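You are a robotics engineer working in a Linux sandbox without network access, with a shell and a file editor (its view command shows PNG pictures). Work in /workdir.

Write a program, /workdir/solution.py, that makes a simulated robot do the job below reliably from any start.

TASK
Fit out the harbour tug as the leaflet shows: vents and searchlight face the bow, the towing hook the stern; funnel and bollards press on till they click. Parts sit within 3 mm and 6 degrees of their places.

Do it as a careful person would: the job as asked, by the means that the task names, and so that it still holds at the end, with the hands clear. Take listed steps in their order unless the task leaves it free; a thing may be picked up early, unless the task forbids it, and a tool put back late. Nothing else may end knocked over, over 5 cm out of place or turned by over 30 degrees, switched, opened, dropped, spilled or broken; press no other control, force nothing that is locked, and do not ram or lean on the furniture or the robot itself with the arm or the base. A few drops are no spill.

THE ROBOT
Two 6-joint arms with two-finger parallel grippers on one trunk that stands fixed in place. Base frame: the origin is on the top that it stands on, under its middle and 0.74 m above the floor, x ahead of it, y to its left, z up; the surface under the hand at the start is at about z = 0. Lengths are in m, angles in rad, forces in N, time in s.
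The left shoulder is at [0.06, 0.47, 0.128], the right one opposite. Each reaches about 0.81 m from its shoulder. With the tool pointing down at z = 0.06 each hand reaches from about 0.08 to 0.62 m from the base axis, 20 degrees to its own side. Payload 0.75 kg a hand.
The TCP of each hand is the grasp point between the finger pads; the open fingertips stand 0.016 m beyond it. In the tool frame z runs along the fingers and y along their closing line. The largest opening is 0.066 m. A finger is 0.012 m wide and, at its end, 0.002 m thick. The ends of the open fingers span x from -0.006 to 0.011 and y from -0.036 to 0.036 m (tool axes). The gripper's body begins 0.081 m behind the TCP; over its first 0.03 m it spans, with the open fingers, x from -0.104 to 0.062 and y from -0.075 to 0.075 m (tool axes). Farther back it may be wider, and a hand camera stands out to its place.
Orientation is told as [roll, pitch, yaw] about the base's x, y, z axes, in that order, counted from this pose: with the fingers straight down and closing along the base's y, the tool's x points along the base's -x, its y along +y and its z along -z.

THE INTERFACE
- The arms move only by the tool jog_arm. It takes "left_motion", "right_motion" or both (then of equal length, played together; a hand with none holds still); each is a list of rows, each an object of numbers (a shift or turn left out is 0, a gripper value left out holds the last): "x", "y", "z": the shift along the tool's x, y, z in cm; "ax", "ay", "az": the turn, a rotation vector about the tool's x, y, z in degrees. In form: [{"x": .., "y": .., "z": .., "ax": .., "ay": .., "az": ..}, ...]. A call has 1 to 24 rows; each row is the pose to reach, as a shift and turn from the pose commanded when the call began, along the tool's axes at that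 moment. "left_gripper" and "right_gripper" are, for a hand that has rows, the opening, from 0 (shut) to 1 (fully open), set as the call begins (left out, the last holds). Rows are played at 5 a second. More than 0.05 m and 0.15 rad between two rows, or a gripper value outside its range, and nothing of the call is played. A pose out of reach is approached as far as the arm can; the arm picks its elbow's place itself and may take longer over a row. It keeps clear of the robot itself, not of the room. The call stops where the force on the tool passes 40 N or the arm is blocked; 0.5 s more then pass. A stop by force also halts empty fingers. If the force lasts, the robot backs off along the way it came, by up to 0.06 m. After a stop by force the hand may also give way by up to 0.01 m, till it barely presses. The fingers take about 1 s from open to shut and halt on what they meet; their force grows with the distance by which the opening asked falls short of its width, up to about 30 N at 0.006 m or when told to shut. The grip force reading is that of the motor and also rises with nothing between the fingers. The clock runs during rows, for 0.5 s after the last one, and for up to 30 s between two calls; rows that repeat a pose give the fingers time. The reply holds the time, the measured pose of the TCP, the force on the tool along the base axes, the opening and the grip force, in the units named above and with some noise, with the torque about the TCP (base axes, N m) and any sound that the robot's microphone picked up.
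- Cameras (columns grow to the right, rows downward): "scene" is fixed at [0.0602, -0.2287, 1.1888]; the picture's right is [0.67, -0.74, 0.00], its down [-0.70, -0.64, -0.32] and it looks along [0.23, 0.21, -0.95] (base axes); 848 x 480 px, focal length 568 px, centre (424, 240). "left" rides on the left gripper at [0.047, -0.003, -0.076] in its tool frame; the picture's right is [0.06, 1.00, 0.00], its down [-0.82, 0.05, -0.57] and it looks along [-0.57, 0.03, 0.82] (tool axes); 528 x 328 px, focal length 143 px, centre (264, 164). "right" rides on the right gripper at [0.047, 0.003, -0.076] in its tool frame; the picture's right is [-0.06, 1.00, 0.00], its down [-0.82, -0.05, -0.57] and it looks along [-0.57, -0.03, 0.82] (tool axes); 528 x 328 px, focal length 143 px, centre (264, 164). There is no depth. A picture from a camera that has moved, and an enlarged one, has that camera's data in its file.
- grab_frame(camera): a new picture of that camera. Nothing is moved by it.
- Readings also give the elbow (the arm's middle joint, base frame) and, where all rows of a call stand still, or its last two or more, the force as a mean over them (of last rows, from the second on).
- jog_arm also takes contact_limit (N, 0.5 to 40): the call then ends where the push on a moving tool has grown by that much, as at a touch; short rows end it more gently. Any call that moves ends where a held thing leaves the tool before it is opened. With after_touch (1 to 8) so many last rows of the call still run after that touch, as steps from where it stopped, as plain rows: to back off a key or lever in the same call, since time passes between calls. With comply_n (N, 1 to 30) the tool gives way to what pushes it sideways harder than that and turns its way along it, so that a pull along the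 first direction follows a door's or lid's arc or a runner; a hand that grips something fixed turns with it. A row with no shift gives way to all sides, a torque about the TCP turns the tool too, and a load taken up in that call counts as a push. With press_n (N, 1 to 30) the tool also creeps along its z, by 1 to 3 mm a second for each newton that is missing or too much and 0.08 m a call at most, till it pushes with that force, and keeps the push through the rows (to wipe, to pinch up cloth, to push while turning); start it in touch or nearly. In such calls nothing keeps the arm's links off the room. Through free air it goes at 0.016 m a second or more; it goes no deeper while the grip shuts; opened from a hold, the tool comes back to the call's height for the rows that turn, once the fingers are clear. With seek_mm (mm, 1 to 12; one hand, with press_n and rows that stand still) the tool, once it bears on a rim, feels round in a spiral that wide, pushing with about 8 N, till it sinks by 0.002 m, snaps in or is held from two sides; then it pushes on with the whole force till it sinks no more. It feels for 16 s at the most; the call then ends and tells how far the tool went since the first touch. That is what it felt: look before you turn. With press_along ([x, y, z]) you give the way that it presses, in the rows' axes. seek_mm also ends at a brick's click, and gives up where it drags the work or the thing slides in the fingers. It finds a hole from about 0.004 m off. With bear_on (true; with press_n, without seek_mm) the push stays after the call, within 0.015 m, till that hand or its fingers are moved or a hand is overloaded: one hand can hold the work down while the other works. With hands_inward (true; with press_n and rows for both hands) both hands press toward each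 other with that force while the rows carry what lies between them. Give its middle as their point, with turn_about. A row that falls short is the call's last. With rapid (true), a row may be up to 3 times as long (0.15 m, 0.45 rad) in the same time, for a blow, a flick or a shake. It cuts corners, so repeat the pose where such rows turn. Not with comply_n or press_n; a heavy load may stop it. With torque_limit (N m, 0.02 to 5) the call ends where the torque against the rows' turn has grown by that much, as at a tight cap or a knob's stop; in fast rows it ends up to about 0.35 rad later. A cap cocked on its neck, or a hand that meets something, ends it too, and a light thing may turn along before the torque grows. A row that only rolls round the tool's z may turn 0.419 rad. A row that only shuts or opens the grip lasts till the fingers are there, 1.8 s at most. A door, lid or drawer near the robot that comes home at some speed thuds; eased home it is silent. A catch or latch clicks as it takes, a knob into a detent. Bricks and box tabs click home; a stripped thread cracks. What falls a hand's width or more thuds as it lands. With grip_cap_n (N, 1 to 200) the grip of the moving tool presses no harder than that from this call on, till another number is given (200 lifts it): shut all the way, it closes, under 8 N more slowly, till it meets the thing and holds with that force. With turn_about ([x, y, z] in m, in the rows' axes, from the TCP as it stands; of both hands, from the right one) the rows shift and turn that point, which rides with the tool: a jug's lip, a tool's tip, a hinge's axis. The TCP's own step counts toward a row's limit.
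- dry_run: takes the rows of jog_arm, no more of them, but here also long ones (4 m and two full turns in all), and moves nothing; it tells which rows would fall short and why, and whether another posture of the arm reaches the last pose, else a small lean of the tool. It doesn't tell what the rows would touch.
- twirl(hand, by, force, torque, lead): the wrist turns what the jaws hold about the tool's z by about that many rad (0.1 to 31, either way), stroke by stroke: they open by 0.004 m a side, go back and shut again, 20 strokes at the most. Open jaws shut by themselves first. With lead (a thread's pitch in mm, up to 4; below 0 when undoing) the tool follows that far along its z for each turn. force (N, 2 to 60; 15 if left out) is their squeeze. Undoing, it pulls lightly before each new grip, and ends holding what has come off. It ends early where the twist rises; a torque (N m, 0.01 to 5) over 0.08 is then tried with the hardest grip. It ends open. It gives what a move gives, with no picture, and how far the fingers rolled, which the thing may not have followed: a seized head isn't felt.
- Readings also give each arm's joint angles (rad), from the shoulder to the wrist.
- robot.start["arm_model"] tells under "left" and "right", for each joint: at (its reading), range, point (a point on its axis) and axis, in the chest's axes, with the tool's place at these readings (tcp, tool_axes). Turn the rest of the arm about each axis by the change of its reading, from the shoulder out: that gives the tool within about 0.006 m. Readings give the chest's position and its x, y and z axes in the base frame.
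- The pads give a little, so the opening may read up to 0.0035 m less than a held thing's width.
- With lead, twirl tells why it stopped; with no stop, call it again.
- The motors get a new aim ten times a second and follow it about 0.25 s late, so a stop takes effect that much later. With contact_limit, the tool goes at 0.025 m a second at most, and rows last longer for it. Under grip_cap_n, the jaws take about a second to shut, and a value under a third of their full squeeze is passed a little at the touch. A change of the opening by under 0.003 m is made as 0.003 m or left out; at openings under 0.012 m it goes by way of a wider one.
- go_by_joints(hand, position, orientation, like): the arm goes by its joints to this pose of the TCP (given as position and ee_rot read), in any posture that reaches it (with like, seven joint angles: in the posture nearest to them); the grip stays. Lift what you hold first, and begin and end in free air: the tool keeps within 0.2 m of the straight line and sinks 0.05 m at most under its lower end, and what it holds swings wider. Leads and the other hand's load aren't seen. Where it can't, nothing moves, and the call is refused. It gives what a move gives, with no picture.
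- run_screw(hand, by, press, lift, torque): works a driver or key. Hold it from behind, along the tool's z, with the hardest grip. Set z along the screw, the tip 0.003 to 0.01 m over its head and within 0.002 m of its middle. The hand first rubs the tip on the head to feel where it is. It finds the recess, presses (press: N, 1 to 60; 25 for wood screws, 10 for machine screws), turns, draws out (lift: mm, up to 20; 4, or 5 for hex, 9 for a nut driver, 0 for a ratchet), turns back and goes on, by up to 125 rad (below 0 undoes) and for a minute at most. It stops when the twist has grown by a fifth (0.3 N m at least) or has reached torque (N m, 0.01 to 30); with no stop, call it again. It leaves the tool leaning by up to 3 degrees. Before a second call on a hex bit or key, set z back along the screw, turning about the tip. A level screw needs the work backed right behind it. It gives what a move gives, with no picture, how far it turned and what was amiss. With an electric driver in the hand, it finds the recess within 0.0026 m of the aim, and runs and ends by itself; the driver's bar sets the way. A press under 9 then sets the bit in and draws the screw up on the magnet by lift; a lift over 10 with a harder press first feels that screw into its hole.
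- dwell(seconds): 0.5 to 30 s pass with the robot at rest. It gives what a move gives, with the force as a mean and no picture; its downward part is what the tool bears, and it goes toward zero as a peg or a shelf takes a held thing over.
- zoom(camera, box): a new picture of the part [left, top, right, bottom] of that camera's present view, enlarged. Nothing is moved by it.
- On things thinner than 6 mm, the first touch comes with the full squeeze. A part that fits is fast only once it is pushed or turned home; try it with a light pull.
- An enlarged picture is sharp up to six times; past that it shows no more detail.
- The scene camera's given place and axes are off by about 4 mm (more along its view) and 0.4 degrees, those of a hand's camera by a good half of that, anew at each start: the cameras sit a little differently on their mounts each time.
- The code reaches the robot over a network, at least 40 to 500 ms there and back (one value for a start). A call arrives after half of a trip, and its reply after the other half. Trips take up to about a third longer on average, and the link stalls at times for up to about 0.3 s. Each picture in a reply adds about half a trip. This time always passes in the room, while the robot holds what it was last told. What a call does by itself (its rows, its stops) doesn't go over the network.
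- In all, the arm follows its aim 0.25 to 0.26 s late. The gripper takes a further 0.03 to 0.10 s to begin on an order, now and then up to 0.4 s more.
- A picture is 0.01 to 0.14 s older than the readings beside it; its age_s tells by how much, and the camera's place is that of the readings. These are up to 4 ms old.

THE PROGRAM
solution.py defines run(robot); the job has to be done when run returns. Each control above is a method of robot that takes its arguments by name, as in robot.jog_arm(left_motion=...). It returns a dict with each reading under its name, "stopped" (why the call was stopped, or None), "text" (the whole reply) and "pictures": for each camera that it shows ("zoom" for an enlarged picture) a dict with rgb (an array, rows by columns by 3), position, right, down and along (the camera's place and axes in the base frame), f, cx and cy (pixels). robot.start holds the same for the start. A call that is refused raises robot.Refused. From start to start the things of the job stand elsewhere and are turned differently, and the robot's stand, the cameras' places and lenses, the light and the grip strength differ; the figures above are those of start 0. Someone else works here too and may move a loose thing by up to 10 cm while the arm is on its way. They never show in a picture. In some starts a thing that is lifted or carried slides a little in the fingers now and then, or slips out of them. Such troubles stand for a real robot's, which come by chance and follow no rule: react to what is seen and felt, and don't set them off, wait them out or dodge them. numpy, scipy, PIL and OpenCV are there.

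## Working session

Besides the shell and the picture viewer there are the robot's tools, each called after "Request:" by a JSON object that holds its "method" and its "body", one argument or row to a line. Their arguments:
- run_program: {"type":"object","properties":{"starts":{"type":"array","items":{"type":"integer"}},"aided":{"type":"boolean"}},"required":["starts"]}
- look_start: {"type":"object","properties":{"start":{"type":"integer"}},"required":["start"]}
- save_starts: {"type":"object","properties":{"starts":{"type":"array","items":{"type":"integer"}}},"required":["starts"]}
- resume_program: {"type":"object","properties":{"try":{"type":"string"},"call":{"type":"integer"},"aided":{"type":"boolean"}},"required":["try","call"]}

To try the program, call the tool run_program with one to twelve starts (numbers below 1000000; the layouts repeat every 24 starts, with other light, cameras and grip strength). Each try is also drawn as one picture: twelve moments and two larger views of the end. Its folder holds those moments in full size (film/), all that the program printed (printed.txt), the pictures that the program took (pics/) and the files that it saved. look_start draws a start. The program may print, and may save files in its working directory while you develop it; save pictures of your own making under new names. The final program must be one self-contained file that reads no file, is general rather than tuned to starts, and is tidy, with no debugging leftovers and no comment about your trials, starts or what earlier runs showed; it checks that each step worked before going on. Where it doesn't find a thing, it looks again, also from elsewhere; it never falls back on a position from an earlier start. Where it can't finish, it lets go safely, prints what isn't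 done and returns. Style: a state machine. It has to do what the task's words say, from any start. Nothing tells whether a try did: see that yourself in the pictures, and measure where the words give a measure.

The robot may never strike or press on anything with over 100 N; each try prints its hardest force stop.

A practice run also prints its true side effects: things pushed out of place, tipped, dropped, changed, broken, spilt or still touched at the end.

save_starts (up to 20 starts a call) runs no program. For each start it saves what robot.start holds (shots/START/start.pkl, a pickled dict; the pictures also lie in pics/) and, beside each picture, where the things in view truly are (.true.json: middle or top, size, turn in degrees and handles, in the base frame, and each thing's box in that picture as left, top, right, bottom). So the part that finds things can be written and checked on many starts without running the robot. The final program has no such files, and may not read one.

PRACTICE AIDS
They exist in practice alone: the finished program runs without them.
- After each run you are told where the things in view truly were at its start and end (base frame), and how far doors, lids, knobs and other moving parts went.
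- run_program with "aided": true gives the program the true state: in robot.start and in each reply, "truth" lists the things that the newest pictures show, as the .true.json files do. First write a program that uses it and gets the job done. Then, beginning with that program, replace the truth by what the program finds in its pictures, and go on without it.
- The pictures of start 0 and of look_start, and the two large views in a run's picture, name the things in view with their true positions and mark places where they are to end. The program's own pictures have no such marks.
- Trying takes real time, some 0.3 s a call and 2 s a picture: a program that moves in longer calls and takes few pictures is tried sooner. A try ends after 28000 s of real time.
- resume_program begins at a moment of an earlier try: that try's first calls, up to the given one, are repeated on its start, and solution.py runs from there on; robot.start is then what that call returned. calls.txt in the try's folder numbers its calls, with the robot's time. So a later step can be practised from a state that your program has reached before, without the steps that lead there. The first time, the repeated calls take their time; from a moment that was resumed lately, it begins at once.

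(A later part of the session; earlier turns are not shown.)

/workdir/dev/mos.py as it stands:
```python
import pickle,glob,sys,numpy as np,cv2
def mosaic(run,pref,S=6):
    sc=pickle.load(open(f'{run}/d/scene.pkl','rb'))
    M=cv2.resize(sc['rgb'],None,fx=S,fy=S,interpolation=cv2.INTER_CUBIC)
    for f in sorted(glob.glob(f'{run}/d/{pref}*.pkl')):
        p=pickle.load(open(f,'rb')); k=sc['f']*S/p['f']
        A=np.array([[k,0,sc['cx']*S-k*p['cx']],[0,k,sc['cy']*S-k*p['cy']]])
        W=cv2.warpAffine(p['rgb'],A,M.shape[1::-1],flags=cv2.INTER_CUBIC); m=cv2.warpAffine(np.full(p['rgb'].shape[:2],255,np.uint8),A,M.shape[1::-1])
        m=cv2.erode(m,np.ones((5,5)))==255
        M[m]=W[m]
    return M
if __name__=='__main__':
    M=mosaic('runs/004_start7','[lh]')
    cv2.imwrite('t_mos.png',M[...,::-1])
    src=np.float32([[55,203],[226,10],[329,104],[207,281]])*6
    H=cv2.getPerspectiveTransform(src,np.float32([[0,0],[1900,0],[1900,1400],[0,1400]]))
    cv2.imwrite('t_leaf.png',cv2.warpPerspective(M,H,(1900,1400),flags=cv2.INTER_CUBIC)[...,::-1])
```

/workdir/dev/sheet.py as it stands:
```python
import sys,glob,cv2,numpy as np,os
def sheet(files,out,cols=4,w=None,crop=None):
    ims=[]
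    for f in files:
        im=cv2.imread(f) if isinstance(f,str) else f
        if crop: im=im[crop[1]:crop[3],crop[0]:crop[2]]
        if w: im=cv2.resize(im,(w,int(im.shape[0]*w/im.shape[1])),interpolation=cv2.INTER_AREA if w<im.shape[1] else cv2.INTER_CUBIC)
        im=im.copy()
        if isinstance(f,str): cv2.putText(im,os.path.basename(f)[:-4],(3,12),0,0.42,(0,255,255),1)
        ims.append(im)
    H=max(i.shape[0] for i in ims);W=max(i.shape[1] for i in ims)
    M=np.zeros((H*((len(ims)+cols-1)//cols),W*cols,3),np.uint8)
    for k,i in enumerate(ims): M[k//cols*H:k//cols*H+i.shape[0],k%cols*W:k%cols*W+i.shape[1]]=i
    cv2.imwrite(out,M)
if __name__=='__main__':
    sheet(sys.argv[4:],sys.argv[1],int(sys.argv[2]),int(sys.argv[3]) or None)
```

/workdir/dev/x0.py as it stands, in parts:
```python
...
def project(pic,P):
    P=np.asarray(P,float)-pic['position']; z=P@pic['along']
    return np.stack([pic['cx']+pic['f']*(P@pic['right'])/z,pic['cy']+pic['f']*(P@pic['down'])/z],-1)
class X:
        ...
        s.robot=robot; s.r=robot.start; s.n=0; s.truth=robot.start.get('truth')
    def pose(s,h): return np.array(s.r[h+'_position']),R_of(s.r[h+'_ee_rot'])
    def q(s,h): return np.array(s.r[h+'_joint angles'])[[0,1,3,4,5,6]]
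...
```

View /workdir/t1.png

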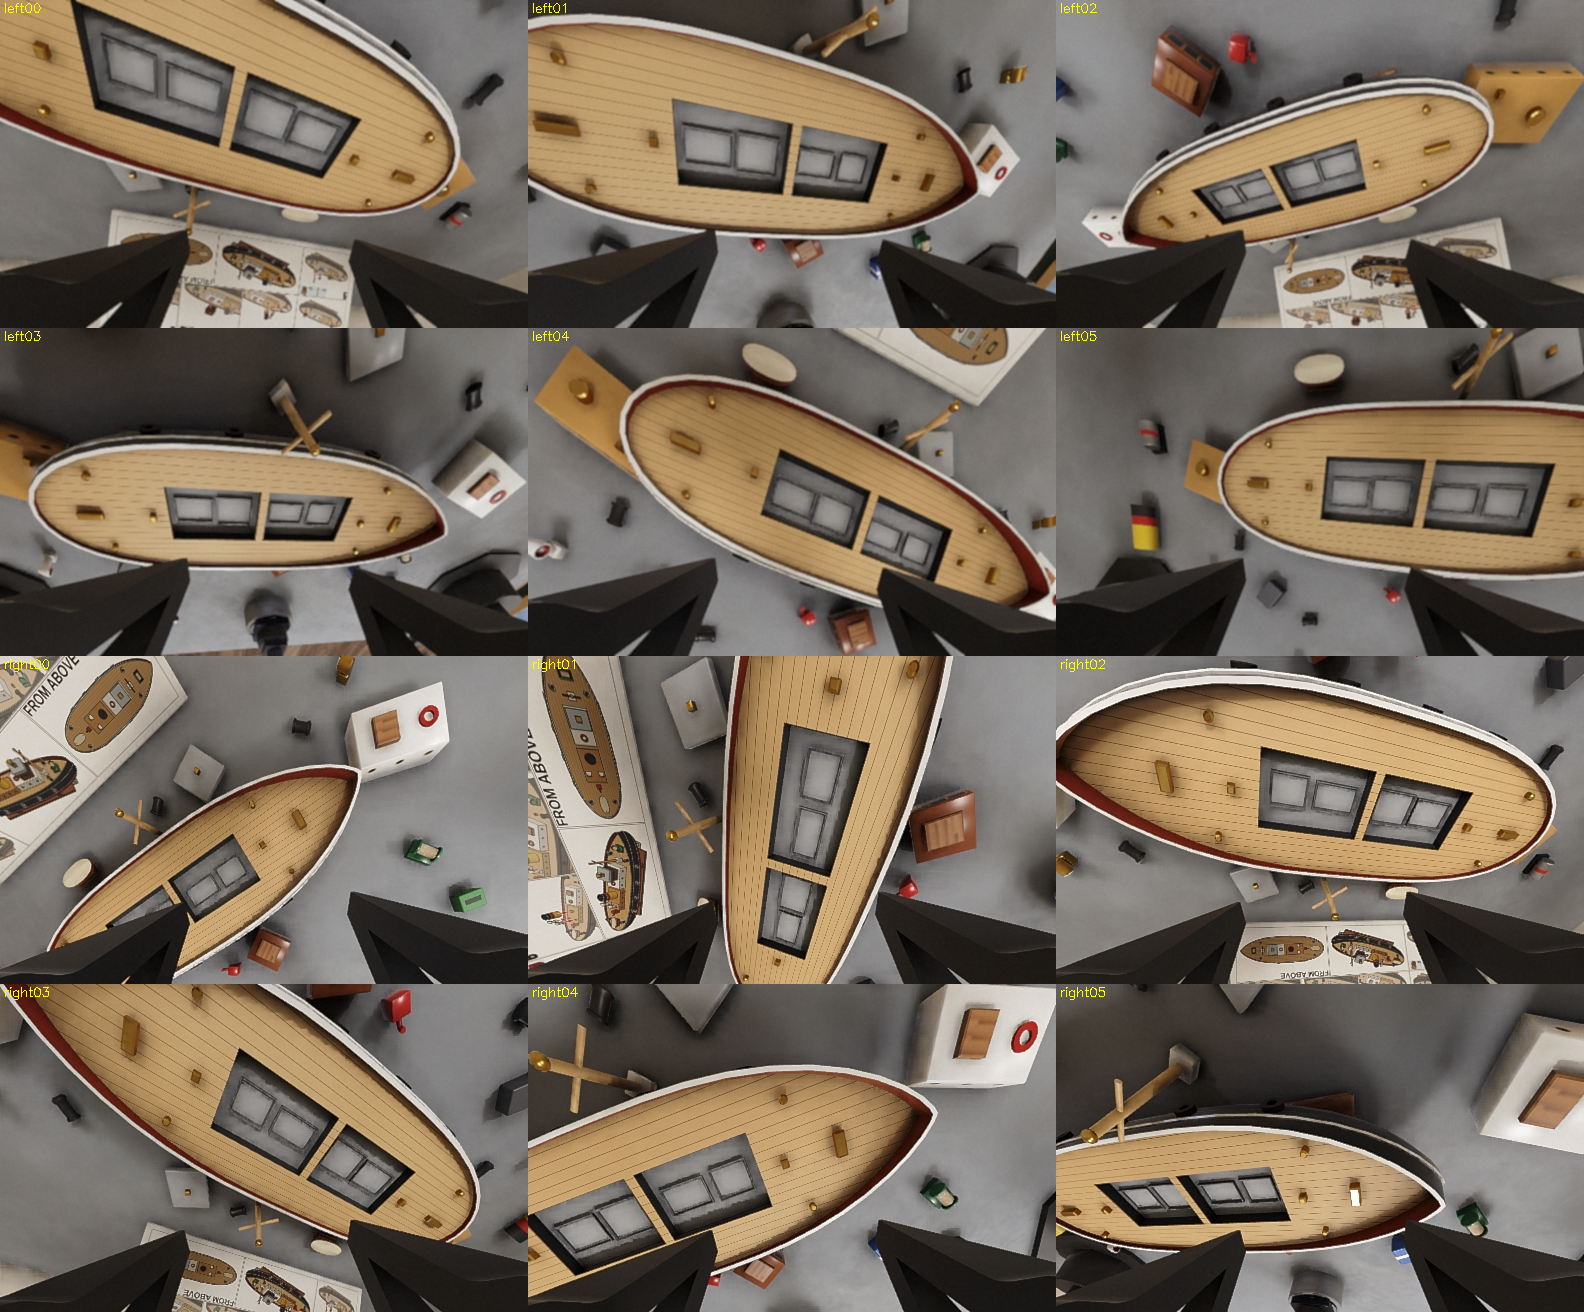

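```bash
mkdir -p /workdir/src; cd /workdir; cat > src/a_geom.py <<'E'
import numpy as np
import cv2
from scipy.spatial.transform import Rotation

# ---------------------------------------------------------------- geometry

MM = 1e-3
DEG = np.pi / 180
UP = np.array([0.0, 0.0, 1.0])


def unit(v):
    v = np.asarray(v, float)
    return v / np.maximum(np.linalg.norm(v, axis=-1, keepdims=True), 1e-12)


def rot_x(a):
    c, s = np.cos(a), np.sin(a)
    return np.array([[1, 0, 0], [0, c, -s], [0, s, c]])


def rot_y(a):
    c, s = np.cos(a), np.sin(a)
    return np.array([[c, 0, s], [0, 1, 0], [-s, 0, c]])


def rot_z(a):
    c, s = np.cos(a), np.sin(a)
    return np.array([[c, -s, 0], [s, c, 0], [0, 0, 1]])


def frame(position=(0, 0, 0), axes=None):
    """A pose as a 4 x 4 matrix."""
    T = np.eye(4)
    T[:3, 3] = position
    if axes is not None:
        T[:3, :3] = axes
    return T


def inverse(T):
    return frame(-T[:3, :3].T @ T[:3, 3], T[:3, :3].T)


def apply(T, points):
    return np.asarray(points) @ T[:3, :3].T + T[:3, 3]


def shifted(T, by):
    """The pose T moved by a vector of the outer frame."""
    return frame(T[:3, 3] + by, T[:3, :3])


def from_twist(twist):
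    return frame(twist[:3], cv2.Rodrigues(np.array(twist[3:], float))[0])


def to_twist(T):
    return np.r_[T[:3, 3], Rotation.from_matrix(T[:3, :3]).as_rotvec()]


def gap(A, B):
    """Distance and angle between two poses."""
    twist = to_twist(inverse(A) @ B)
    return np.linalg.norm(twist[:3]), np.linalg.norm(twist[3:])


def blend(A, B, share):
    return A @ from_twist(to_twist(inverse(A) @ B) * share)


def skew(v):
    return np.array([[0, -v[2], v[1]], [v[2], 0, -v[0]], [-v[1], v[0], 0]])


def adjoint(T):
    """Carries a small twist from the inner frame of T to its outer frame."""
    R = T[:3, :3]
    return np.block([[R, skew(T[:3, 3]) @ R], [np.zeros((3, 3)), R]])


def spread(shift, turn):
    """Covariance of a twist from its deviations in mm and degrees."""
    return np.diag(np.r_[np.ones(3) * shift * MM, np.ones(3) * turn * DEG] ** 2)


def heading(v):
    return np.arctan2(v[1], v[0])


def wrap(angle, period=2 * np.pi):
    return (angle + period / 2) % period - period / 2

E
cat > src/b_shape.py <<'E'

# ---------------------------------------------------------------- shapes


def oblong(z, length, width, x=0.0, y=0.0):
    """A level rectangular ring, sizes in mm."""
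    return np.array([[x + sx * length / 2, y + sy * width / 2, z]
                     for sx, sy in ((1, 1), (-1, 1), (-1, -1), (1, -1))])


def oval(z, length, width=None, x=0.0, y=0.0, sides=20):
    """A level round or elliptic ring, sizes in mm."""
    a = (np.arange(sides) + 0.5) * 2 * np.pi / sides
    grow = 0.5 + 0.8 / sides ** 2
    return np.c_[x + grow * length * np.cos(a), y + grow * (width or length) * np.sin(a), np.full(sides, z)]


class Solid:
    """A convex body lofted through rings (mm), with edges rounded by a radius."""

    def __init__(self, rings, colour=None, radius=0.0, place=None, crease=0.6):
        rings = np.array(rings, float) * MM
        if place is not None:
            rings = apply(place, rings)
        self.colour, self.radius, self.corners = colour, radius * MM, rings.reshape(-1, 3)
        centre = self.corners.mean(0)
        after = np.roll(rings, -1, 1)
        cells = (rings[:-1] + after[:-1] + rings[1:] + after[1:]) / 4
        sides = unit(np.cross(after[1:] - rings[:-1], rings[1:] - after[:-1]))
        sides *= np.sign(((cells - centre) * sides).sum(-1, keepdims=True))
        ends = rings[[0, -1]].mean(1)
        caps = unit(np.cross(rings[[0, -1], 0] - ends, rings[[0, -1], 1] - ends))
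        caps *= np.sign(((ends - centre) * caps).sum(-1, keepdims=True))
        self.normals = np.r_[sides.reshape(-1, 3), caps]
        self.offsets = (self.corners @ self.normals.T).max(0) + self.radius
        count = rings.shape[1]
        below = np.r_[np.tile(caps[0], (1, count, 1)), sides]
        above = np.r_[sides, np.tile(caps[1], (1, count, 1))]
        ends_a, ends_b, left, right = (
            np.r_[u.reshape(-1, 3), v.reshape(-1, 3)]
            for u, v in ((rings, rings[:-1]), (after, rings[1:]), (below, np.roll(sides, 1, 1)), (above, sides)))
        sharp = crease * ((left * right).sum(1) < np.cos(40 * DEG))
        self.edges = np.c_[ends_a, ends_b, left, right, np.full(len(sharp), self.radius), sharp, np.ones(len(sharp))]
        self.quads = np.stack([rings[:-1], after[:-1], after[1:], rings[1:]], 2).reshape(-1, 4, 3)
        self.rings, self.caps, self.sides = rings, caps, sides.reshape(-1, 3)

    def skin(self, pitch):
        """Points spread evenly over the surface, with their normals."""
        fans = [(np.broadcast_to(ring.mean(0), ring.shape), ring, np.roll(ring, -1, 0),
                 np.broadcast_to(cap, ring.shape)) for ring, cap in zip(self.rings[[0, -1]], self.caps)]
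        fans += [(self.quads[:, 0], self.quads[:, k], self.quads[:, k + 1], self.sides) for k in (1, 2)]
        a, b, c, normal = (np.concatenate(part) for part in zip(*fans))
        area = np.cumsum(np.linalg.norm(np.cross(b - a, c - a), axis=1) / 2)
        index = np.arange(max(4, int(area[-1] / pitch ** 2))) + 0.5
        k = np.searchsorted(area, index / len(index) * area[-1])
        u, v = np.sqrt(index * 0.7548777 % 1)[:, None], (index * 0.5698403 % 1)[:, None]
        return a[k] + u * (b[k] - a[k]) + u * v * (c[k] - b[k]) + self.radius * normal[k], normal[k]


def block(length, width, bottom, top, colour=None, radius=0.0, x=0.0, y=0.0, **more):
    return Solid([oblong(z, length - 2 * radius, width - 2 * radius, x, y) for z in (bottom + radius, top - radius)],
                 colour, radius, **more)


def turned(profile, colour=None, x=0.0, y=0.0, sides=20, **more):
    """A convex body of revolution from (height, diameter) pairs."""
    return Solid([oval(z, d, d, x, y, sides) for z, d in profile], colour, **more)


def drawn_lines(points, normal, weight=1.0, closed=True, other=None):
    """Edge rows for a polyline (mm) on a face, or between two faces."""
    a = np.array(points, float) * MM
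    b = np.roll(a, -1, 0)
    count = len(a) - (not closed)
    left = np.broadcast_to(normal, (count, 3))
    right = left if other is None else np.broadcast_to(other, (count, 3))
    return np.c_[a[:count], b[:count], left, right, np.zeros(count), np.full(count, weight), np.ones(count)]


class Cover:
    """Convex bodies that may hide things, all in one frame."""

    def __init__(self, placed):
        normals, offsets, self.first = [], [], []
        for solid, T in placed:
            self.first.append(sum(map(len, offsets)))
            normals.append(solid.normals @ T[:3, :3].T)
            offsets.append(solid.offsets + normals[-1] @ T[:3, 3])
        if placed:
            self.normals = np.concatenate(normals).astype(np.float32)
            self.offsets = np.concatenate(offsets).astype(np.float32)

    def hides(self, points, eye, margin=0.0, own=None):
        if not self.first or not len(points):
            return np.zeros(len(points), bool)
        limit = self.offsets + np.float32(margin)
        near = points.astype(np.float32) @ self.normals.T - limit
        drop = near - (self.normals @ eye.astype(np.float32) - limit)
        falling = drop > 0
        cross = near / np.where(falling, drop, np.minimum(drop, -1e-9))
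        enter = np.maximum.reduceat(np.where(falling, cross, 0), self.first, axis=1)
        leave = np.minimum.reduceat(np.where(falling, 1, cross), self.first, axis=1)
        hit = np.maximum(enter, 0) < np.minimum(leave, 1)
        if own is not None:
            hit &= own[:, None] != np.arange(len(self.first))
        return hit.any(1)


class Model:
    """A rigid thing made of solids and of lines drawn on them."""

    def __init__(self, solids, lines=(), patches=(), pitch=None):
        self.solids = solids
        self.edges = np.concatenate([s.edges for s in solids] + list(lines))
        self.owner = np.full(len(self.edges), -1)
        own = np.concatenate([np.full(len(s.edges), k) for k, s in enumerate(solids)])
        self.owner[:len(own)] = own
        self.cover = Cover([(s, np.eye(4)) for s in solids])
        self.low = np.min([s.corners.min(0) - s.radius for s in solids], 0)
        self.high = np.max([s.corners.max(0) + s.radius for s in solids], 0)
        self.centre, self.size = (self.low + self.high) / 2, self.high - self.low
        pitch = pitch or np.clip(np.sort(self.size)[1] / 9, 1.8 * MM, 6 * MM)
        skins = [s.skin(pitch) for s in solids]
        self.points = np.concatenate([p for p, _ in skins])
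        self.normals = np.concatenate([n for _, n in skins])
        self.bearer = np.concatenate([np.full(len(p), k) for k, (p, _) in enumerate(skins)])
        self.colours = np.array([solids[k].colour or "" for k in self.bearer], object)
        for colour, inside in patches:
            self.colours[inside(self.points / MM)] = colour

    def edge_samples(self, eye, step):
        """Edge numbers, shares along them and weights of the edge points that face the eye."""
        e = self.edges
        sight = eye - (e[:, 0:3] + e[:, 3:6]) / 2
        length = np.linalg.norm(np.cross(e[:, 3:6] - e[:, 0:3], sight), axis=1) / (sight ** 2).sum(1)
        sight = unit(sight)
        a, b = (sight * e[:, 6:9]).sum(1), (sight * e[:, 9:12]).sum(1)
        weight = np.where((a > 0) != (b > 0), e[:, 14], e[:, 13] * (np.minimum(a, b) > 0.12))
        shown = np.nonzero(weight > 0)[0]
        if not len(shown):
            return shown, np.zeros(0), np.zeros(0)
        total = np.cumsum(length[shown])
        at = np.arange(step / 2, total[-1], step)
        k = np.searchsorted(total, at)
        return shown[k], 1 - (total[k] - at) / length[shown[k]], weight[shown[k]]

    def edge_points(self, eye, index, share):
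        """Places and directions of edge samples, with the rounding as seen from the eye."""
        e = self.edges[index]
        way = unit(e[:, 3:6] - e[:, 0:3])
        points = e[:, 0:3] + share[:, None] * (e[:, 3:6] - e[:, 0:3])
        sight, out = eye - points, unit(e[:, 6:9] + e[:, 9:12])
        rim = ((sight * e[:, 6:9]).sum(1) > 0) != ((sight * e[:, 9:12]).sum(1) > 0)
        across = unit(np.cross(way, sight))
        across *= np.sign((across * out).sum(1, keepdims=True))
        return points + e[:, 12:13] * np.where(rim[:, None], across, out), way

    def outline(self, eye, step):
        """The visible edge points, their directions and weights, and which samples they are."""
        index, share, weight = self.edge_samples(eye, step)
        points, way = self.edge_points(eye, index, share)
        keep = ~self.cover.hides(points, eye, -0.25 * MM, self.owner[index])
        return points[keep], way[keep], weight[keep], index[keep], share[keep]

    def surface(self, eye):
        """The visible surface points that have a colour, and their colours."""
        keep = ((unit(eye - self.points) * self.normals).sum(1) > 0.3) & (self.colours != "")
        keep[keep] = ~self.cover.hides(self.points[keep], eye, 0.2 * MM, self.bearer[keep])
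        return self.points[keep], self.colours[keep]

E
cat > src/c_view.py <<'E'

# ---------------------------------------------------------------- pictures and fitting


class View:
    """A picture, with the camera's pose and what blocks its sight in some frame."""

    def __init__(self, picture, pose=None, blockers=()):
        self.rgb = np.asarray(picture["rgb"])
        self.f, self.centre = picture["f"], np.array([picture["cx"], picture["cy"]]) - 0.5
        self.shape = np.array(self.rgb.shape[1::-1])
        self.told = camera_pose(picture)
        self.put(self.told if pose is None else pose, blockers)
        image = cv2.GaussianBlur(self.rgb.astype(np.float32), (0, 0), 0.8)
        self.slope = [cv2.Sobel(image, cv2.CV_32F, dx, 1 - dx, scale=1 / 8) for dx in (1, 0)]
        self.level = cv2.GaussianBlur(image.mean(2), (0, 0), 2.5) + 25
        self.image = image

    def put(self, pose, blockers=()):
        self.pose, self.blockers = pose, Cover(list(blockers))
        return self

    def pixels(self, points):
        """Pixel places of points in the camera's own frame."""
        return self.f * points[..., :2] / np.maximum(points[..., 2:], 1e-3) + self.centre

    def project(self, points):
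        return self.pixels(apply(inverse(self.pose), points))

    def rays(self, pixels):
        flat = (np.asarray(pixels, float) - self.centre) / self.f
        return np.concatenate([flat, np.ones_like(flat[..., :1])], -1) @ self.pose[:3, :3].T

    def on_level(self, pixels, z):
        rays = self.rays(pixels)
        return self.pose[:3, 3] + rays * (z - self.pose[2, 3]) / np.minimum(rays[..., 2:], -1e-3)

    def sees(self, points, margin=1.0 * MM, border=4):
        local = apply(inverse(self.pose), points)
        at = self.pixels(local)
        seen = (local[:, 2] > 0.02) & (at > border).all(1) & (at < self.shape - 1 - border).all(1)
        seen[seen] = ~self.blockers.hides(points[seen], self.pose[:3, 3], margin)
        return seen

    def outline(self, model, T, step):
        """The model's edge points that this view shows, with their places and normals in the picture."""
        local = inverse(self.pose) @ T
        found = model.outline(inverse(local)[:3, 3], step / self.f)
        keep = self.sees(apply(T, found[0]))
        points, way, weight, index, share = (part[keep] for part in found)
        at = self.pixels(apply(local, points))
        along = unit(self.pixels(apply(local, points + 0.1 * MM * way)) - at)
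        return Trace(points, at, along[:, ::-1] * [1, -1], weight, local, index, share)

    def crossings(self, trace, reach):
        """Offsets and strengths of the picture's edges along the normals of a trace."""
        steps = np.arange(-reach - 1, reach + 2, dtype=np.float32)
        grid = (trace.at[:, None] + steps[:, None] * trace.normal[:, None]).astype(np.float32)
        gx, gy, level = (cv2.remap(layer, grid, None, cv2.INTER_LINEAR, borderMode=cv2.BORDER_REPLICATE)
                         for layer in (*self.slope, self.level))
        nx, ny = (trace.normal[:, k, None, None].astype(np.float32) for k in (0, 1))
        across = np.sqrt(((gx * nx + gy * ny) ** 2).mean(2))
        along = np.sqrt(((gx * ny - gy * nx) ** 2).mean(2))
        a, b, c = across[:, :-2], across[:, 1:-1], across[:, 2:]
        offset = steps[1:-1] + np.clip(0.5 * (a - c) / np.minimum(a - 2 * b + c, -1e-6), -0.5, 0.5)
        contrast = np.maximum(b - 1.5 * along[:, 1:-1] - 0.3, 0) / level[:, 1:-1]
        strength = (b >= a) * (b > c) * contrast ** 2 / (contrast ** 2 + 0.02 ** 2)
        best = np.argsort(-strength, 1)[:, :5]
        return np.take_along_axis(offset, best, 1), np.take_along_axis(strength, best, 1)

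    def jacobian(self, trace):
        """How the edge points move along their normals with a twist of the thing."""
        P = apply(trace.local, trace.points)
        pull = np.c_[trace.normal, -(trace.normal * P[:, :2]).sum(1) / P[:, 2]] * (self.f / P[:, 2:])
        pull = pull @ trace.local[:3, :3]
        return np.c_[pull, np.cross(trace.points, pull)]


class Trace:
    """Edge points of a model as one view shows them."""

    def __init__(self, points, at, normal, weight, local, index, share):
        self.points, self.at, self.normal, self.weight = points, at, normal, weight
        self.local, self.index, self.share = local, index, share


class Fit:
    """A fitted pose with its covariance and the share of the outline that the picture bears out."""

    def __init__(self, pose, cov, support=0.0, count=0, info=None):
        self.pose, self.cov, self.support, self.count, self.info = pose, cov, support, count, info
        self.score = support


def camera_pose(picture):
    axes = np.array([picture["right"], picture["down"], picture["along"]]).T
    u, _, v = np.linalg.svd(axes)
    return frame(picture["position"], u @ v)


def refine(model, views, start, cov, reaches=(8, 4, 3), step=4.0, prior=None):
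    """Draws a model's edges onto those of the pictures; cov is the doubt about the prior pose."""
    T, prior = start, start if prior is None else prior
    stiffness = np.linalg.inv(cov)
    fit = Fit(T, cov)
    for reach in reaches:
        traces = [(view, view.outline(model, T, step)) for view in views]
        traces = [(view, trace) for view, trace in traces if len(trace.at) > 3]
        if not traces:
            return Fit(T, cov)
        found = [view.crossings(trace, max(reach, 3)) for view, trace in traces]
        offset, strength = (np.concatenate(part) for part in zip(*found))
        J = np.concatenate([view.jacobian(trace) for view, trace in traces])
        weight = np.concatenate([trace.weight for _, trace in traces])
        away, twist = to_twist(inverse(prior) @ T), np.zeros(6)
        for width in np.geomspace(reach / 2, max(reach / 5, 0.7), 6):
            likely = strength * np.exp(-0.5 * ((offset - (J @ twist)[:, None]) / width) ** 2)
            total = likely.sum(1)
            aim = (likely * offset).sum(1) / np.maximum(total, 1e-9)
            trust = weight * total / (total + 0.2) * min(1, step / 12) / width ** 2
            info = (J.T * trust) @ J
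            twist = np.linalg.solve(info + stiffness, (J.T * trust) @ aim - stiffness @ away)
        T = T @ from_twist(twist)
        near = (strength * np.exp(-0.5 * ((offset - (J @ twist)[:, None]) / 1.2) ** 2)).max(1)
        fit = Fit(T, np.linalg.inv(info + stiffness), weight @ near / weight.sum(), len(weight), info)
    return fit

E
cat > dev/lib.py <<'E'
import glob,pickle,os,sys
exec(''.join(open(f).read() for f in sorted(glob.glob('/workdir/src/[a-y]_*.py'))))
np.set_printoptions(precision=4,suppress=True,linewidth=170)
sys.path.insert(0,'/workdir/dev')
from sheet import sheet
def load(f): return pickle.load(open(f,'rb'))
def overlay(view,items,S=2,step=4,crop=None):
    im=cv2.resize(view.rgb[...,::-1],None,fx=S,fy=S,interpolation=cv2.INTER_CUBIC).copy(); ats=[]
    for k,(m,T) in enumerate(items):
        tr=view.outline(m,T,step); ats.append(tr.at)
        for a,w in zip(tr.at,tr.weight):
            p=(a+.5)*S-.5
            cv2.circle(im,(int(p[0]*16),int(p[1]*16)),10,[(0,255,0),(255,0,255),(255,255,0)][k%3] if w>=1 else (255,128,0),-1,cv2.LINE_AA,4)
    if crop and len(ats[0]):
        c=((ats[0].min(0)+ats[0].max(0))/2*S).astype(int); im=cv2.getRectSubPix(im,crop,(float(c[0]),float(c[1])))
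    return im
E
cat > dev/h0.py <<'E'
from lib import *
from mos import mosaic
M=mosaic('runs/004_start7','[lh]'); sc=load('runs/004_start7/d/scene.pkl')
pic=dict(sc); pic.update(rgb=M[500:2000,1700:2800].copy(),f=sc['f']*6,cx=sc['cx']*6-1700,cy=sc['cy']*6-500)
pickle.dump(pic,open('dev/mos7.pkl','wb'))
v=View(pic)
c=np.array([376,208])*6
A=cv2.getRotationMatrix2D((float(c[0]),float(c[1])),-53.5,1.2); A[:,2]+=np.array([950,380])-c
Ai=cv2.invertAffineTransform(A)
def W(p,z=0.09): return v.on_level(np.array(p,float)@Ai[:,:2].T+Ai[:,2]-[1700,500],z)
H=W([[555,277],[927,279],[935,509],[561,511],[958,279],[1317,281],[1328,508],[967,509]])
o=(H[1]+H[2]+H[4]+H[7])/4; ex=unit(H[5]+H[6]-H[0]-H[3]); T=frame([o[0],o[1],0],rot_z(heading(ex))); print(T,heading(ex)/DEG)
L=lambda p,z=0.09: apply(inverse(T),W(p,z))*1000
print(apply(inverse(T),H)*1000)
print('pins',L([[308,238],[314,538],[1442,237],[1459,543]],.094))
print('studs',L([[222,372],[315,405],[488,373],[515,405],[1391,375],[1420,406],[1556,353],[1596,428]],.094))
print('frames',L([[575,349],[739,458],[744,341],[900,466],[974,356],[1130,451],[1149,351],[1279,456]],.075))
print('rail',L([[93,385],[79,385],[1828,375],[1838,375],[850,127],[850,113],[850,653],[850,667]],.10))
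Y,X=np.mgrid[-80:80:.25,-230:230:.25]
P=apply(T,np.stack([X*MM,-Y*MM,X*0+.10],-1)); at=v.project(P).astype(np.float32)
im=cv2.remap(v.rgb,at,None,cv2.INTER_LINEAR)
wh=(im.min(2)>150)
for x in list(range(-210,-180,5))+list(range(-180,220,15)):
    col=wh[:,int((x+230)*4)]; d=np.diff(col.astype(int)); print(x,np.round(-(np.nonzero(d)[0]*.25-80),1))
pickle.dump(T,open('dev/T7.pkl','wb'))
E
PYTHONPATH=dev python3 dev/h0.py
```

```text
Traceback (most recent call last):
  File "/workdir/dev/h0.py", line 1, in <module>
    from lib import *
  File "/workdir/dev/lib.py", line 2, in <module>
    exec(''.join(open(f).read() for f in sorted(glob.glob('/workdir/src/[a-y]_*.py'))))
    ~~~~^^^^^^^^^^^^^^^^^^^^^^^^^^^^^^^^^^^^^^^^^^^^^^^^^^^^^^^^^^^^^^^^^^^^^^^^^^^^^^^
  File "<string>", line 2, in <module>
ModuleNotFoundError: No module named 'cv2'
```

```bash
cd /workdir; python3 dev/h0.py
```

```text
[[ 0.0001  1.      0.      0.261 ]
 [-1.      0.0001  0.      0.058 ]
 [ 0.      0.      1.      0.    ]
 [ 0.      0.      0.      1.    ]] -89.99596075817601
[[-95.0304  28.7138  90.    ]
 [ -3.7855  28.7501  90.    ]
 [ -4.052  -28.7551  90.    ]
 [-95.1556 -28.8403  90.    ]
 [  3.9558  28.7952  90.    ]
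 [ 95.1605  28.8142  90.    ]
 [ 94.9772 -28.9407  90.    ]
 [  3.8817 -28.7902  90.    ]]
pins [[-153.9161   36.8607   94.    ]
 [-153.9305  -35.8687   94.    ]
 [ 127.0059   39.273    94.    ]
 [ 127.0041  -38.735    94.    ]]
studs [[-174.6442    4.1729   94.    ]
 [-153.0664   -3.7923   94.    ]
 [-112.0155    4.0325   94.    ]
 [-105.7796   -3.7832   94.    ]
 [ 111.827     3.8861   94.    ]
 [ 118.8818   -3.9942   94.    ]
 [ 155.062     9.5972   94.    ]
 [ 164.3825   -9.623    94.    ]]
frames [[-89.3563  14.5469  75.    ]
 [-49.8082 -12.7665  75.    ]
 [-47.5938  16.6799  75.    ]
 [ -9.7504 -14.8726  75.    ]
 [ 10.0184  13.0292  75.    ]
 [ 48.7439 -11.1938  75.    ]
 [ 54.8059  14.4208  75.    ]
 [ 87.1226 -12.5492  75.    ]]
rail [[-204.3799   -0.3934  100.    ]
 [-207.5797   -0.3968  100.    ]
 [ 224.3588    2.6507  100.    ]
 [ 227.0289    2.6548  100.    ]
 [ -23.1222   63.9947  100.    ]
 [ -22.9936   67.5093  100.    ]
 [ -27.8668  -65.7453  100.    ]
 [ -27.9909  -69.1381  100.    ]]
-210 [-26.  -31.5]
-205 [ 12.8 -13.5 -26.  -31.5]
-200 [ 21.5  16.  -17.  -22.5]
-195 [ 27.5  23.8 -24.8 -28.5 -32.8 -33.2]
-190 [ 32.8  28.8 -29.8 -33.5 -37.2 -38.2]
-185 [ 36.5  33.2 -34.2 -37.5 -40.8 -41.8]
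-180 [ 39.8  36.5 -37.5 -40.8 -44.  -45. ]
-165 [ 47.8  44.8 -45.8 -48.8 -52.  -52.8]
-150 [ 53.5  50.5 -51.5 -54.5 -57.5 -58.5]
-135 [ 57.8  54.8 -55.8 -58.8 -62.  -63. ]
-120 [ 60.8  58.  -58.8 -61.8 -64.8 -65.8]
-105 [ 63.   60.2 -61.2 -64.2 -67.  -68. ]
-90 [ 64.8  62.  -63.  -65.8 -68.8 -69.8]
-75 [ 66.   63.  -64.2 -67.  -69.8 -70.8]
-60 [ 66.8  63.8 -65.  -67.8 -70.8 -71.8]
-45 [ 67.2  64.2 -65.5 -68.2 -71.2 -72. ]
-30 [ 67.5  64.5 -65.8 -68.5 -71.2 -72.2]
-15 [ 67.5  67.2  67.   64.8 -65.8 -68.8 -71.5 -72.5]
0 [ 65.8  64.8 -66.  -68.8 -71.5 -72.5]
15 [ 65.5  64.8 -65.8 -68.8 -71.5 -72.5]
30 [ 67.2  67.   65.8  64.8 -65.8 -68.5 -71.2 -72.2]
45 [ 67.   66.8  65.8  65.5  65.2  64.2 -65.  -68.  -70.8 -71.8]
60 [ 66.2  65.8  65.5  65.2  65.   63.8 -64.2 -67.2 -70.  -70.8]
75 [ 65.2  62.5 -63.  -65.8 -68.5 -69.5]
90 [ 63.8  63.2  61.5  61.  -61.2 -64.  -66.8 -67.8]
105 [ 61.5  59.  -58.8 -61.5 -64.  -65. ]
120 [ 59.   58.5  56.8  56.5 -55.5 -58.2 -61.2 -62. ]
135 [ 55.2  52.8 -51.5 -54.2 -56.8 -57.5]
150 [ 51.2  50.8  50.5  48.8 -47.  -49.5 -51.8 -52.5]
165 [ 45.8  45.5  43.8  43.5 -41.  -43.5 -45.8 -46.5]
180 [ 39.5  39.2  37.2  37.  -33.8 -36.5 -38.  -38.5]
195 [ 31.8  31.5  29.5  29.  -25.2 -28.  -28.5 -29. ]
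210 [ 22.   21.2  19.5  19.  -14.2 -17.2]
```

```bash
cd /workdir; python3 - <<'E'
s=open('src/c_view.py').read()
s=s.replace('''        self.image = image

''','''        self.image, self.fields = image, {}

''')
s=s.replace('''    def jacobian(self, trace):''','''    def edge_field(self, blur):
        """For eight directions, how well an edge of that direction is met within about blur pixels."""
        if blur not in self.fields:
            gx, gy = self.slope
            c, s = (gx * gx - gy * gy).mean(2), (2 * gx * gy).mean(2)
            size = np.sqrt(np.hypot(c, s))
            contrast = np.maximum(size - 0.8 * cv2.blur(size, (11, 11)) - 0.3, 0) / self.level
            strength = contrast ** 2 / (contrast ** 2 + 0.02 ** 2) / np.maximum(size ** 2, 1e-6)
            disc = cv2.getStructuringElement(cv2.MORPH_ELLIPSE, (2 * (blur // 2) + 1,) * 2)
            layers = []
            for k in range(8):
                match = c * np.float32(np.cos(k * np.pi / 4)) + s * np.float32(np.sin(k * np.pi / 4))
                layer = np.maximum(2 * match - size ** 2, 0) * strength
                layers.append(cv2.GaussianBlur(cv2.dilate(layer, disc), (0, 0), 0.3 + blur / 3))
            self.fields[blur] = np.array(layers)
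        return self.fields[blur]

    def look_up(self, layers, which, points):
        """Values of picture layers at points of the camera's frame; 0 outside the picture."""
        at = np.rint(self.pixels(points)).astype(np.int32)
        inside = ((at >= 0) & (at < self.shape)).all(-1)
        at[~inside] = 0
        return layers[which, at[..., 1], at[..., 0]] * inside

    def edge_scores(self, trace, moves, blur):
        """The support for a trace after each of the moves, which are given in the camera's frame."""
        P = apply(trace.local, trace.points)
        moved = P @ moves[:, :3, :3].transpose(0, 2, 1) + moves[:, None, :3, 3]
        which = np.rint(np.arctan2(trace.normal[:, 1], trace.normal[:, 0]) / (np.pi / 8)).astype(int) % 8
        return self.look_up(self.edge_field(blur), which, moved) @ trace.weight / trace.weight.sum()

    def jacobian(self, trace):''')
open('src/c_view.py','w').write(s)
E
cat > dev/hullp.py <<'E'
from lib import *
# polar stations about (10,0)
XS=np.array([-207.5,-205,-199.5,-191,-180,-165,-150,-135,-120,-100,-80,-60,-40,-20,0,20,40,60,80,100,120,140,160,175,190,205,216,224])
B0=np.array([0,13.,22.5,32,40.3,48.2,54,58.2,61.2,64.2,66.1,67.3,67.9,68.1,68.2,68.1,67.7,66.8,65,62.3,58.6,53.3,46,39.3,31,20.5,10.5,0])
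P0=dict(w=3.0,h=2.0,hx0=4.,hx1=95.,hy=28.8,px0=-154.,py0=36.4,px1=127.,py1=39.,pd=6.3,ph=9.,pc=1.5,pt=3.5,
 lx=-164.,ll=22.,lw=7.,tx=-109.,ts=6.5,mx=115.,ms=7.,wx=160.,wl=9.,ww=19.,sh=8.,sc=2.5,si=1.2,mh=8.,
 x0=XS[0],x1=XS[-1],deck=90.)
for k in range(1,len(XS)-1): P0[f'b{k}']=B0[k]
ZX=[-208,-160,-100,-40,20,80,140,190,225]
for k,x in enumerate(ZX): P0[f'z{k}']=10+max(0,x-20)**2/205**2*14+max(0,-x)**2/205**2*3
from scipy.interpolate import CubicSpline
def rail(p):
    x=XS.copy(); x[0]=p['x0']; x[-1]=p['x1']
    b=np.array([0]+[p[f'b{k}'] for k in range(1,len(XS)-1)]+[0]); z=CubicSpline(ZX,[p[f'z{k}'] for k in range(len(ZX))])(x)
    return x,b,z
def hull(p):
    D=p['deck']; x,b,z=rail(p)
    O=np.r_[np.c_[x,b,z+D],np.c_[x,-b,z+D][-2:0:-1]]
    t=unit(np.roll(O,-1,0)-O); n=unit(np.c_[-t[:,1],t[:,0],0*t[:,0]]); nv=n+np.roll(n,1,0); nv/= (nv*n).sum(1,keepdims=True)
    I=O-p['w']*nv
    lines=[drawn_lines(I,UP,1.0),drawn_lines(O,UP,0.0,other=n),drawn_lines(O-[0,0,p['h']],-UP,0.0,other=n)]
    lines[2][:,14]=0.5
    lines+=[drawn_lines(oblong(D,p['hx1']-p['hx0'],2*p['hy'],s*(p['hx0']+p['hx1'])/2),UP) for s in (1,-1)]
    S=[turned([(D,p['pd']),(D+p['ph']-p['pc'],p['pd']),(D+p['ph'],p['pt'])],'brass',p[f'px{k}'],s*p[f'py{k}'],sides=12,crease=.3) for k in (0,1) for s in (1,-1)]
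    def stud(x,l,w,h): return Solid([oblong(D,l,w,x),oblong(D+h-p['sc'],l,w,x),oblong(D+h,l-2*p['si'],w-2*p['si'],x)],'brass',crease=.3)
    S+=[stud(p['lx'],p['ll'],p['lw'],p['sh']),stud(p['tx'],p['ts'],p['ts'],p['sh']),stud(p['mx'],p['ms'],p['ms'],p['mh']),stud(p['wx'],p['wl'],p['ww'],p['sh'])]
    return Model(S,lines)
def fingers(w=0.066):
    out=[]
    for s in (1,-1):
        y=w*500
        out.append(Solid([oblong(17,19,6,2.5,s*(y+1)),oblong(-70,50,40,10,s*(y+19))]))
    return out
def coarse_hull(m,v,T,deg=7,step=1.0):
    g=np.arange(-deg,deg+.01,step)*DEG; r=np.arange(-6,6.1,1.5)*DEG
    W=np.stack(np.meshgrid(g,g,r),-1).reshape(-1,3); M=np.tile(np.eye(4),(len(W),1,1)); M[:,:3,:3]=Rotation.from_rotvec(W).as_matrix()
    tr=v.outline(m,T,9); sc=v.edge_scores(tr,M,5)
    best=None
    for k in np.argsort(-sc)[:3]:
        T1=v.pose@M[k]@inverse(v.pose)@T
        f=refine(m,[v],T1,spread(30,10),(8,6,4,3),5)
        if best is None or f.support>best.support: best=f
    return best
def tool_of(d):
    r=d['read'];h=d['cam']; return frame(r[h+'_position'],Rotation.from_euler('xyz',r[h+'_ee_rot']).as_matrix()@np.diag([-1.,1,-1]))
def hview(f):
    d=load(f); Tt=tool_of(d); v=View(d,None,[(s,Tt) for s in fingers(d['read'][d['cam']+'_grip_width'])]); v.d=d; v.tool=Tt; v.name=os.path.basename(f)[:-4]; return v
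E
cat > dev/h1.py <<'E'
from hullp import *
import time
m=hull(P0); T=load('dev/T7.pkl'); ims=[]; out={}
for f in sorted(glob.glob('runs/006_start7/d/[lr]*.pkl')):
    v=hview(f); t=time.time(); r=coarse_hull(m,v,T); out[v.name]=r.pose
    e=to_twist(inverse(v.tool)@T@inverse(r.pose)@v.tool)
    print(v.name,round(r.support,2),r.count,(e[:3]*1000).round(1),(e[3:]/DEG).round(1),round(time.time()-t,2),end=' | ' if len(out)%2 else '\n')
    ims.append(overlay(v,[(m,r.pose)],1))
pickle.dump(out,open('dev/h1.pkl','wb'))
sheet(ims[:6]+ims[30:36],'t1.png',3)
E
python3 dev/h1.py
```

```text
left00 0.57 373 [-9.3  7.8 -4.9] [-0.2  1.8 -0.3] 0.08 | left01 0.82 431 [-4.5 -0.2 -8.1] [ 1.5 -0.2 -1.1] 0.06
left02 0.77 354 [-2.3 -5.4 -9.2] [-1.1  1.1 -0.2] 0.06 | left03 0.75 386 [-15.5   0.7  -4.9] [ 1.6  1.6 -1.2] 0.05
left04 0.77 392 [  3.4  -1.8 -11.6] [ 0.9  0.6 -0.2] 0.06 | left05 0.8 346 [ -3.7  -2.9 -10.9] [ 1.9  1.5 -0.8] 0.05
left06 0.73 343 [-10.2  -9.5  -3.8] [ 1.1  1.5 -1.5] 0.05 | left07 0.82 436 [-5.8 -3.4 -9. ] [ 1.   1.8 -0.5] 0.06
left08 0.75 294 [  2.7  -6.4 -10.7] [-0.3  1.1 -0.5] 0.05 | left09 0.55 285 [ 14.2 -13.1  -1.3] [-8.9 -1.5 -5. ] 0.05
left10 0.74 319 [ 2.7 -4.8 -2.2] [ 2.   4.  -0.9] 0.05 | left11 0.85 315 [  0.6  -8.7 -10.6] [-0.1  1.1 -0.5] 0.05
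left12 0.82 338 [  1.5 -10.4  -6.4] [ 0.1  0.6 -0.9] 0.05 | left13 0.64 314 [ 4.7 -1.1 -6.8] [ 2.9  0.8 -0.2] 0.05
left14 0.85 354 [ -4.7  -2.5 -11.5] [ 2.1  2.2 -0.6] 0.05 | left15 0.61 313 [-4.6 -7.8 -3. ] [-7.3  3.2 -2.2] 0.05
left16 0.8 397 [ 9.   2.8 -8.4] [-0.2 -1.5 -1.2] 0.06 | left17 0.72 252 [-2.3 19.2  1.8] [ 5.7 -3.3 -3. ] 0.05
left18 0.83 403 [-8.6 -3.  -8.6] [ 1.4  1.8 -0.8] 0.05 | left19 0.69 341 [ -2.2 -15.5  -1.9] [ 0.9  0.6 -2.4] 0.04
left20 0.72 316 [ -2.3 -11.7  -4.4] [ 0.5 -3.2  0. ] 0.05 | left21 0.82 362 [ -0.7  -6.  -11.5] [ 2.3  0.4 -0.4] 0.05
left22 0.78 297 [ 3.1 -9.4 -4.2] [ 1.9  1.1 -2.1] 0.05 | left23 0.88 300 [ 5.5 -7.4 -7. ] [ 0.3  1.1 -1.1] 0.05
left24 0.8 312 [ 0.2 -9.8 -9.4] [-0.6  0.3 -0. ] 0.05 | left25 0.69 353 [-15.7   0.8  -6. ] [ 1.8  1.4 -1.6] 0.05
left26 0.82 349 [-2.1 -7.1 -6.7] [ 0.6  0.4 -0.9] 0.05 | left27 0.76 352 [-5.4 -6.3 -5.7] [ 1.9  0.5 -1.4] 0.05
left28 0.87 297 [ 5.5 -8.2 -8.8] [ 0.2  1.8 -1. ] 0.05 | left29 0.74 303 [  1.8 -10.9  -7.9] [-1.2  0.2 -0. ] 0.04
right00 0.84 281 [ -2.1  -1.8 -11.6] [ 1.5 -1.2  0.9] 0.05 | right01 0.89 324 [ -5.6  11.8 -10.5] [ 3.2 -1.4  0.6] 0.05
right02 0.63 461 [ 1.8  3.5 -6.8] [-3.3  0.9  1.1] 0.08 | right03 0.68 353 [ 6.9  7.3 -6.1] [-2.1 -1.9  0.1] 0.06
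right04 0.93 345 [-8.  -3.3 -8.9] [ 1.3 -0.5  0.7] 0.05 | right05 0.76 312 [-14.7  -7.9  -3.2] [0.9 1.8 0.5] 0.04
right06 0.81 328 [-13.3   1.6  -4.7] [ 1.6 -0.9  0.6] 0.05 | right07 0.61 361 [-10.1  10.8  -7.6] [0.2 5.1 0.9] 0.05
right08 0.56 383 [-3.   0.4 -3.8] [0.5 0.7 1.8] 0.06 | right09 0.54 409 [-4.8  3.  -7.5] [-4.2  2.4  0.7] 0.06
right10 0.9 317 [ -9.2   5.8 -10.6] [ 2.5 -0.4  0.6] 0.05 | right11 0.8 311 [-13.8  -1.4  -2.1] [1.  0.2 0.8] 0.05
right12 0.88 348 [-7.6 -9.4 -7.4] [1.3 0.4 0.8] 0.05 | right13 0.83 430 [ -5.8  -6.5 -10.4] [2.2 1.  0.8] 0.05
right14 0.67 383 [ 8.3  8.2 -6.6] [-2.3 -1.6  0.1] 0.05 | right15 0.79 321 [-2.2  8.2 -9.6] [-0.6 -2.1  0.6] 0.05
right16 0.9 331 [-4.1 14.6 -9.3] [ 2.4 -2.1  0.3] 0.05 | right17 0.85 349 [-0.2 15.2 -5.3] [ 0.3 -1.5  0.7] 0.05
right18 0.78 312 [14.6  9.  -7.7] [-1.9 -1.2  0.2] 0.05 | right19 0.92 309 [-8.2 -2.  -7.9] [ 1.9 -0.7  1. ] 0.05
right20 0.69 420 [ 4.1  3.9 -3.5] [-3.2  0.7  0.8] 0.06 | right21 0.89 388 [15.3  6.9 -7.7] [-1.6 -1.2  0.6] 0.06
right22 0.91 303 [15.7 -0.6 -0.5] [-1.4  0.7  0.9] 0.05 | right23 0.81 278 [-12.3   2.1  -8. ] [ 0.9 -1.1  0.9] 0.04
right24 0.77 421 [-14.8  -3.2   0.5] [1.7 0.8 0.6] 0.06 | right25 0.73 296 [ 0.6  3.7 -8.8] [-0.9  2.9  0.6] 0.05
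right26 0.65 319 [ 0.5  1.3 -6.5] [-4.5 -2.   0.4] 0.05 | right27 0.85 366 [-5.8 11.  -0.9] [ 0.6 -1.6  0.8] 0.05
right28 0.9 344 [ -7.1 -10.5  -9.4] [1.4 0.7 0.8] 0.05 | right29 0.89 339 [-9.  -8.2 -7.3] [1.2 0.4 0.9] 0.05
```

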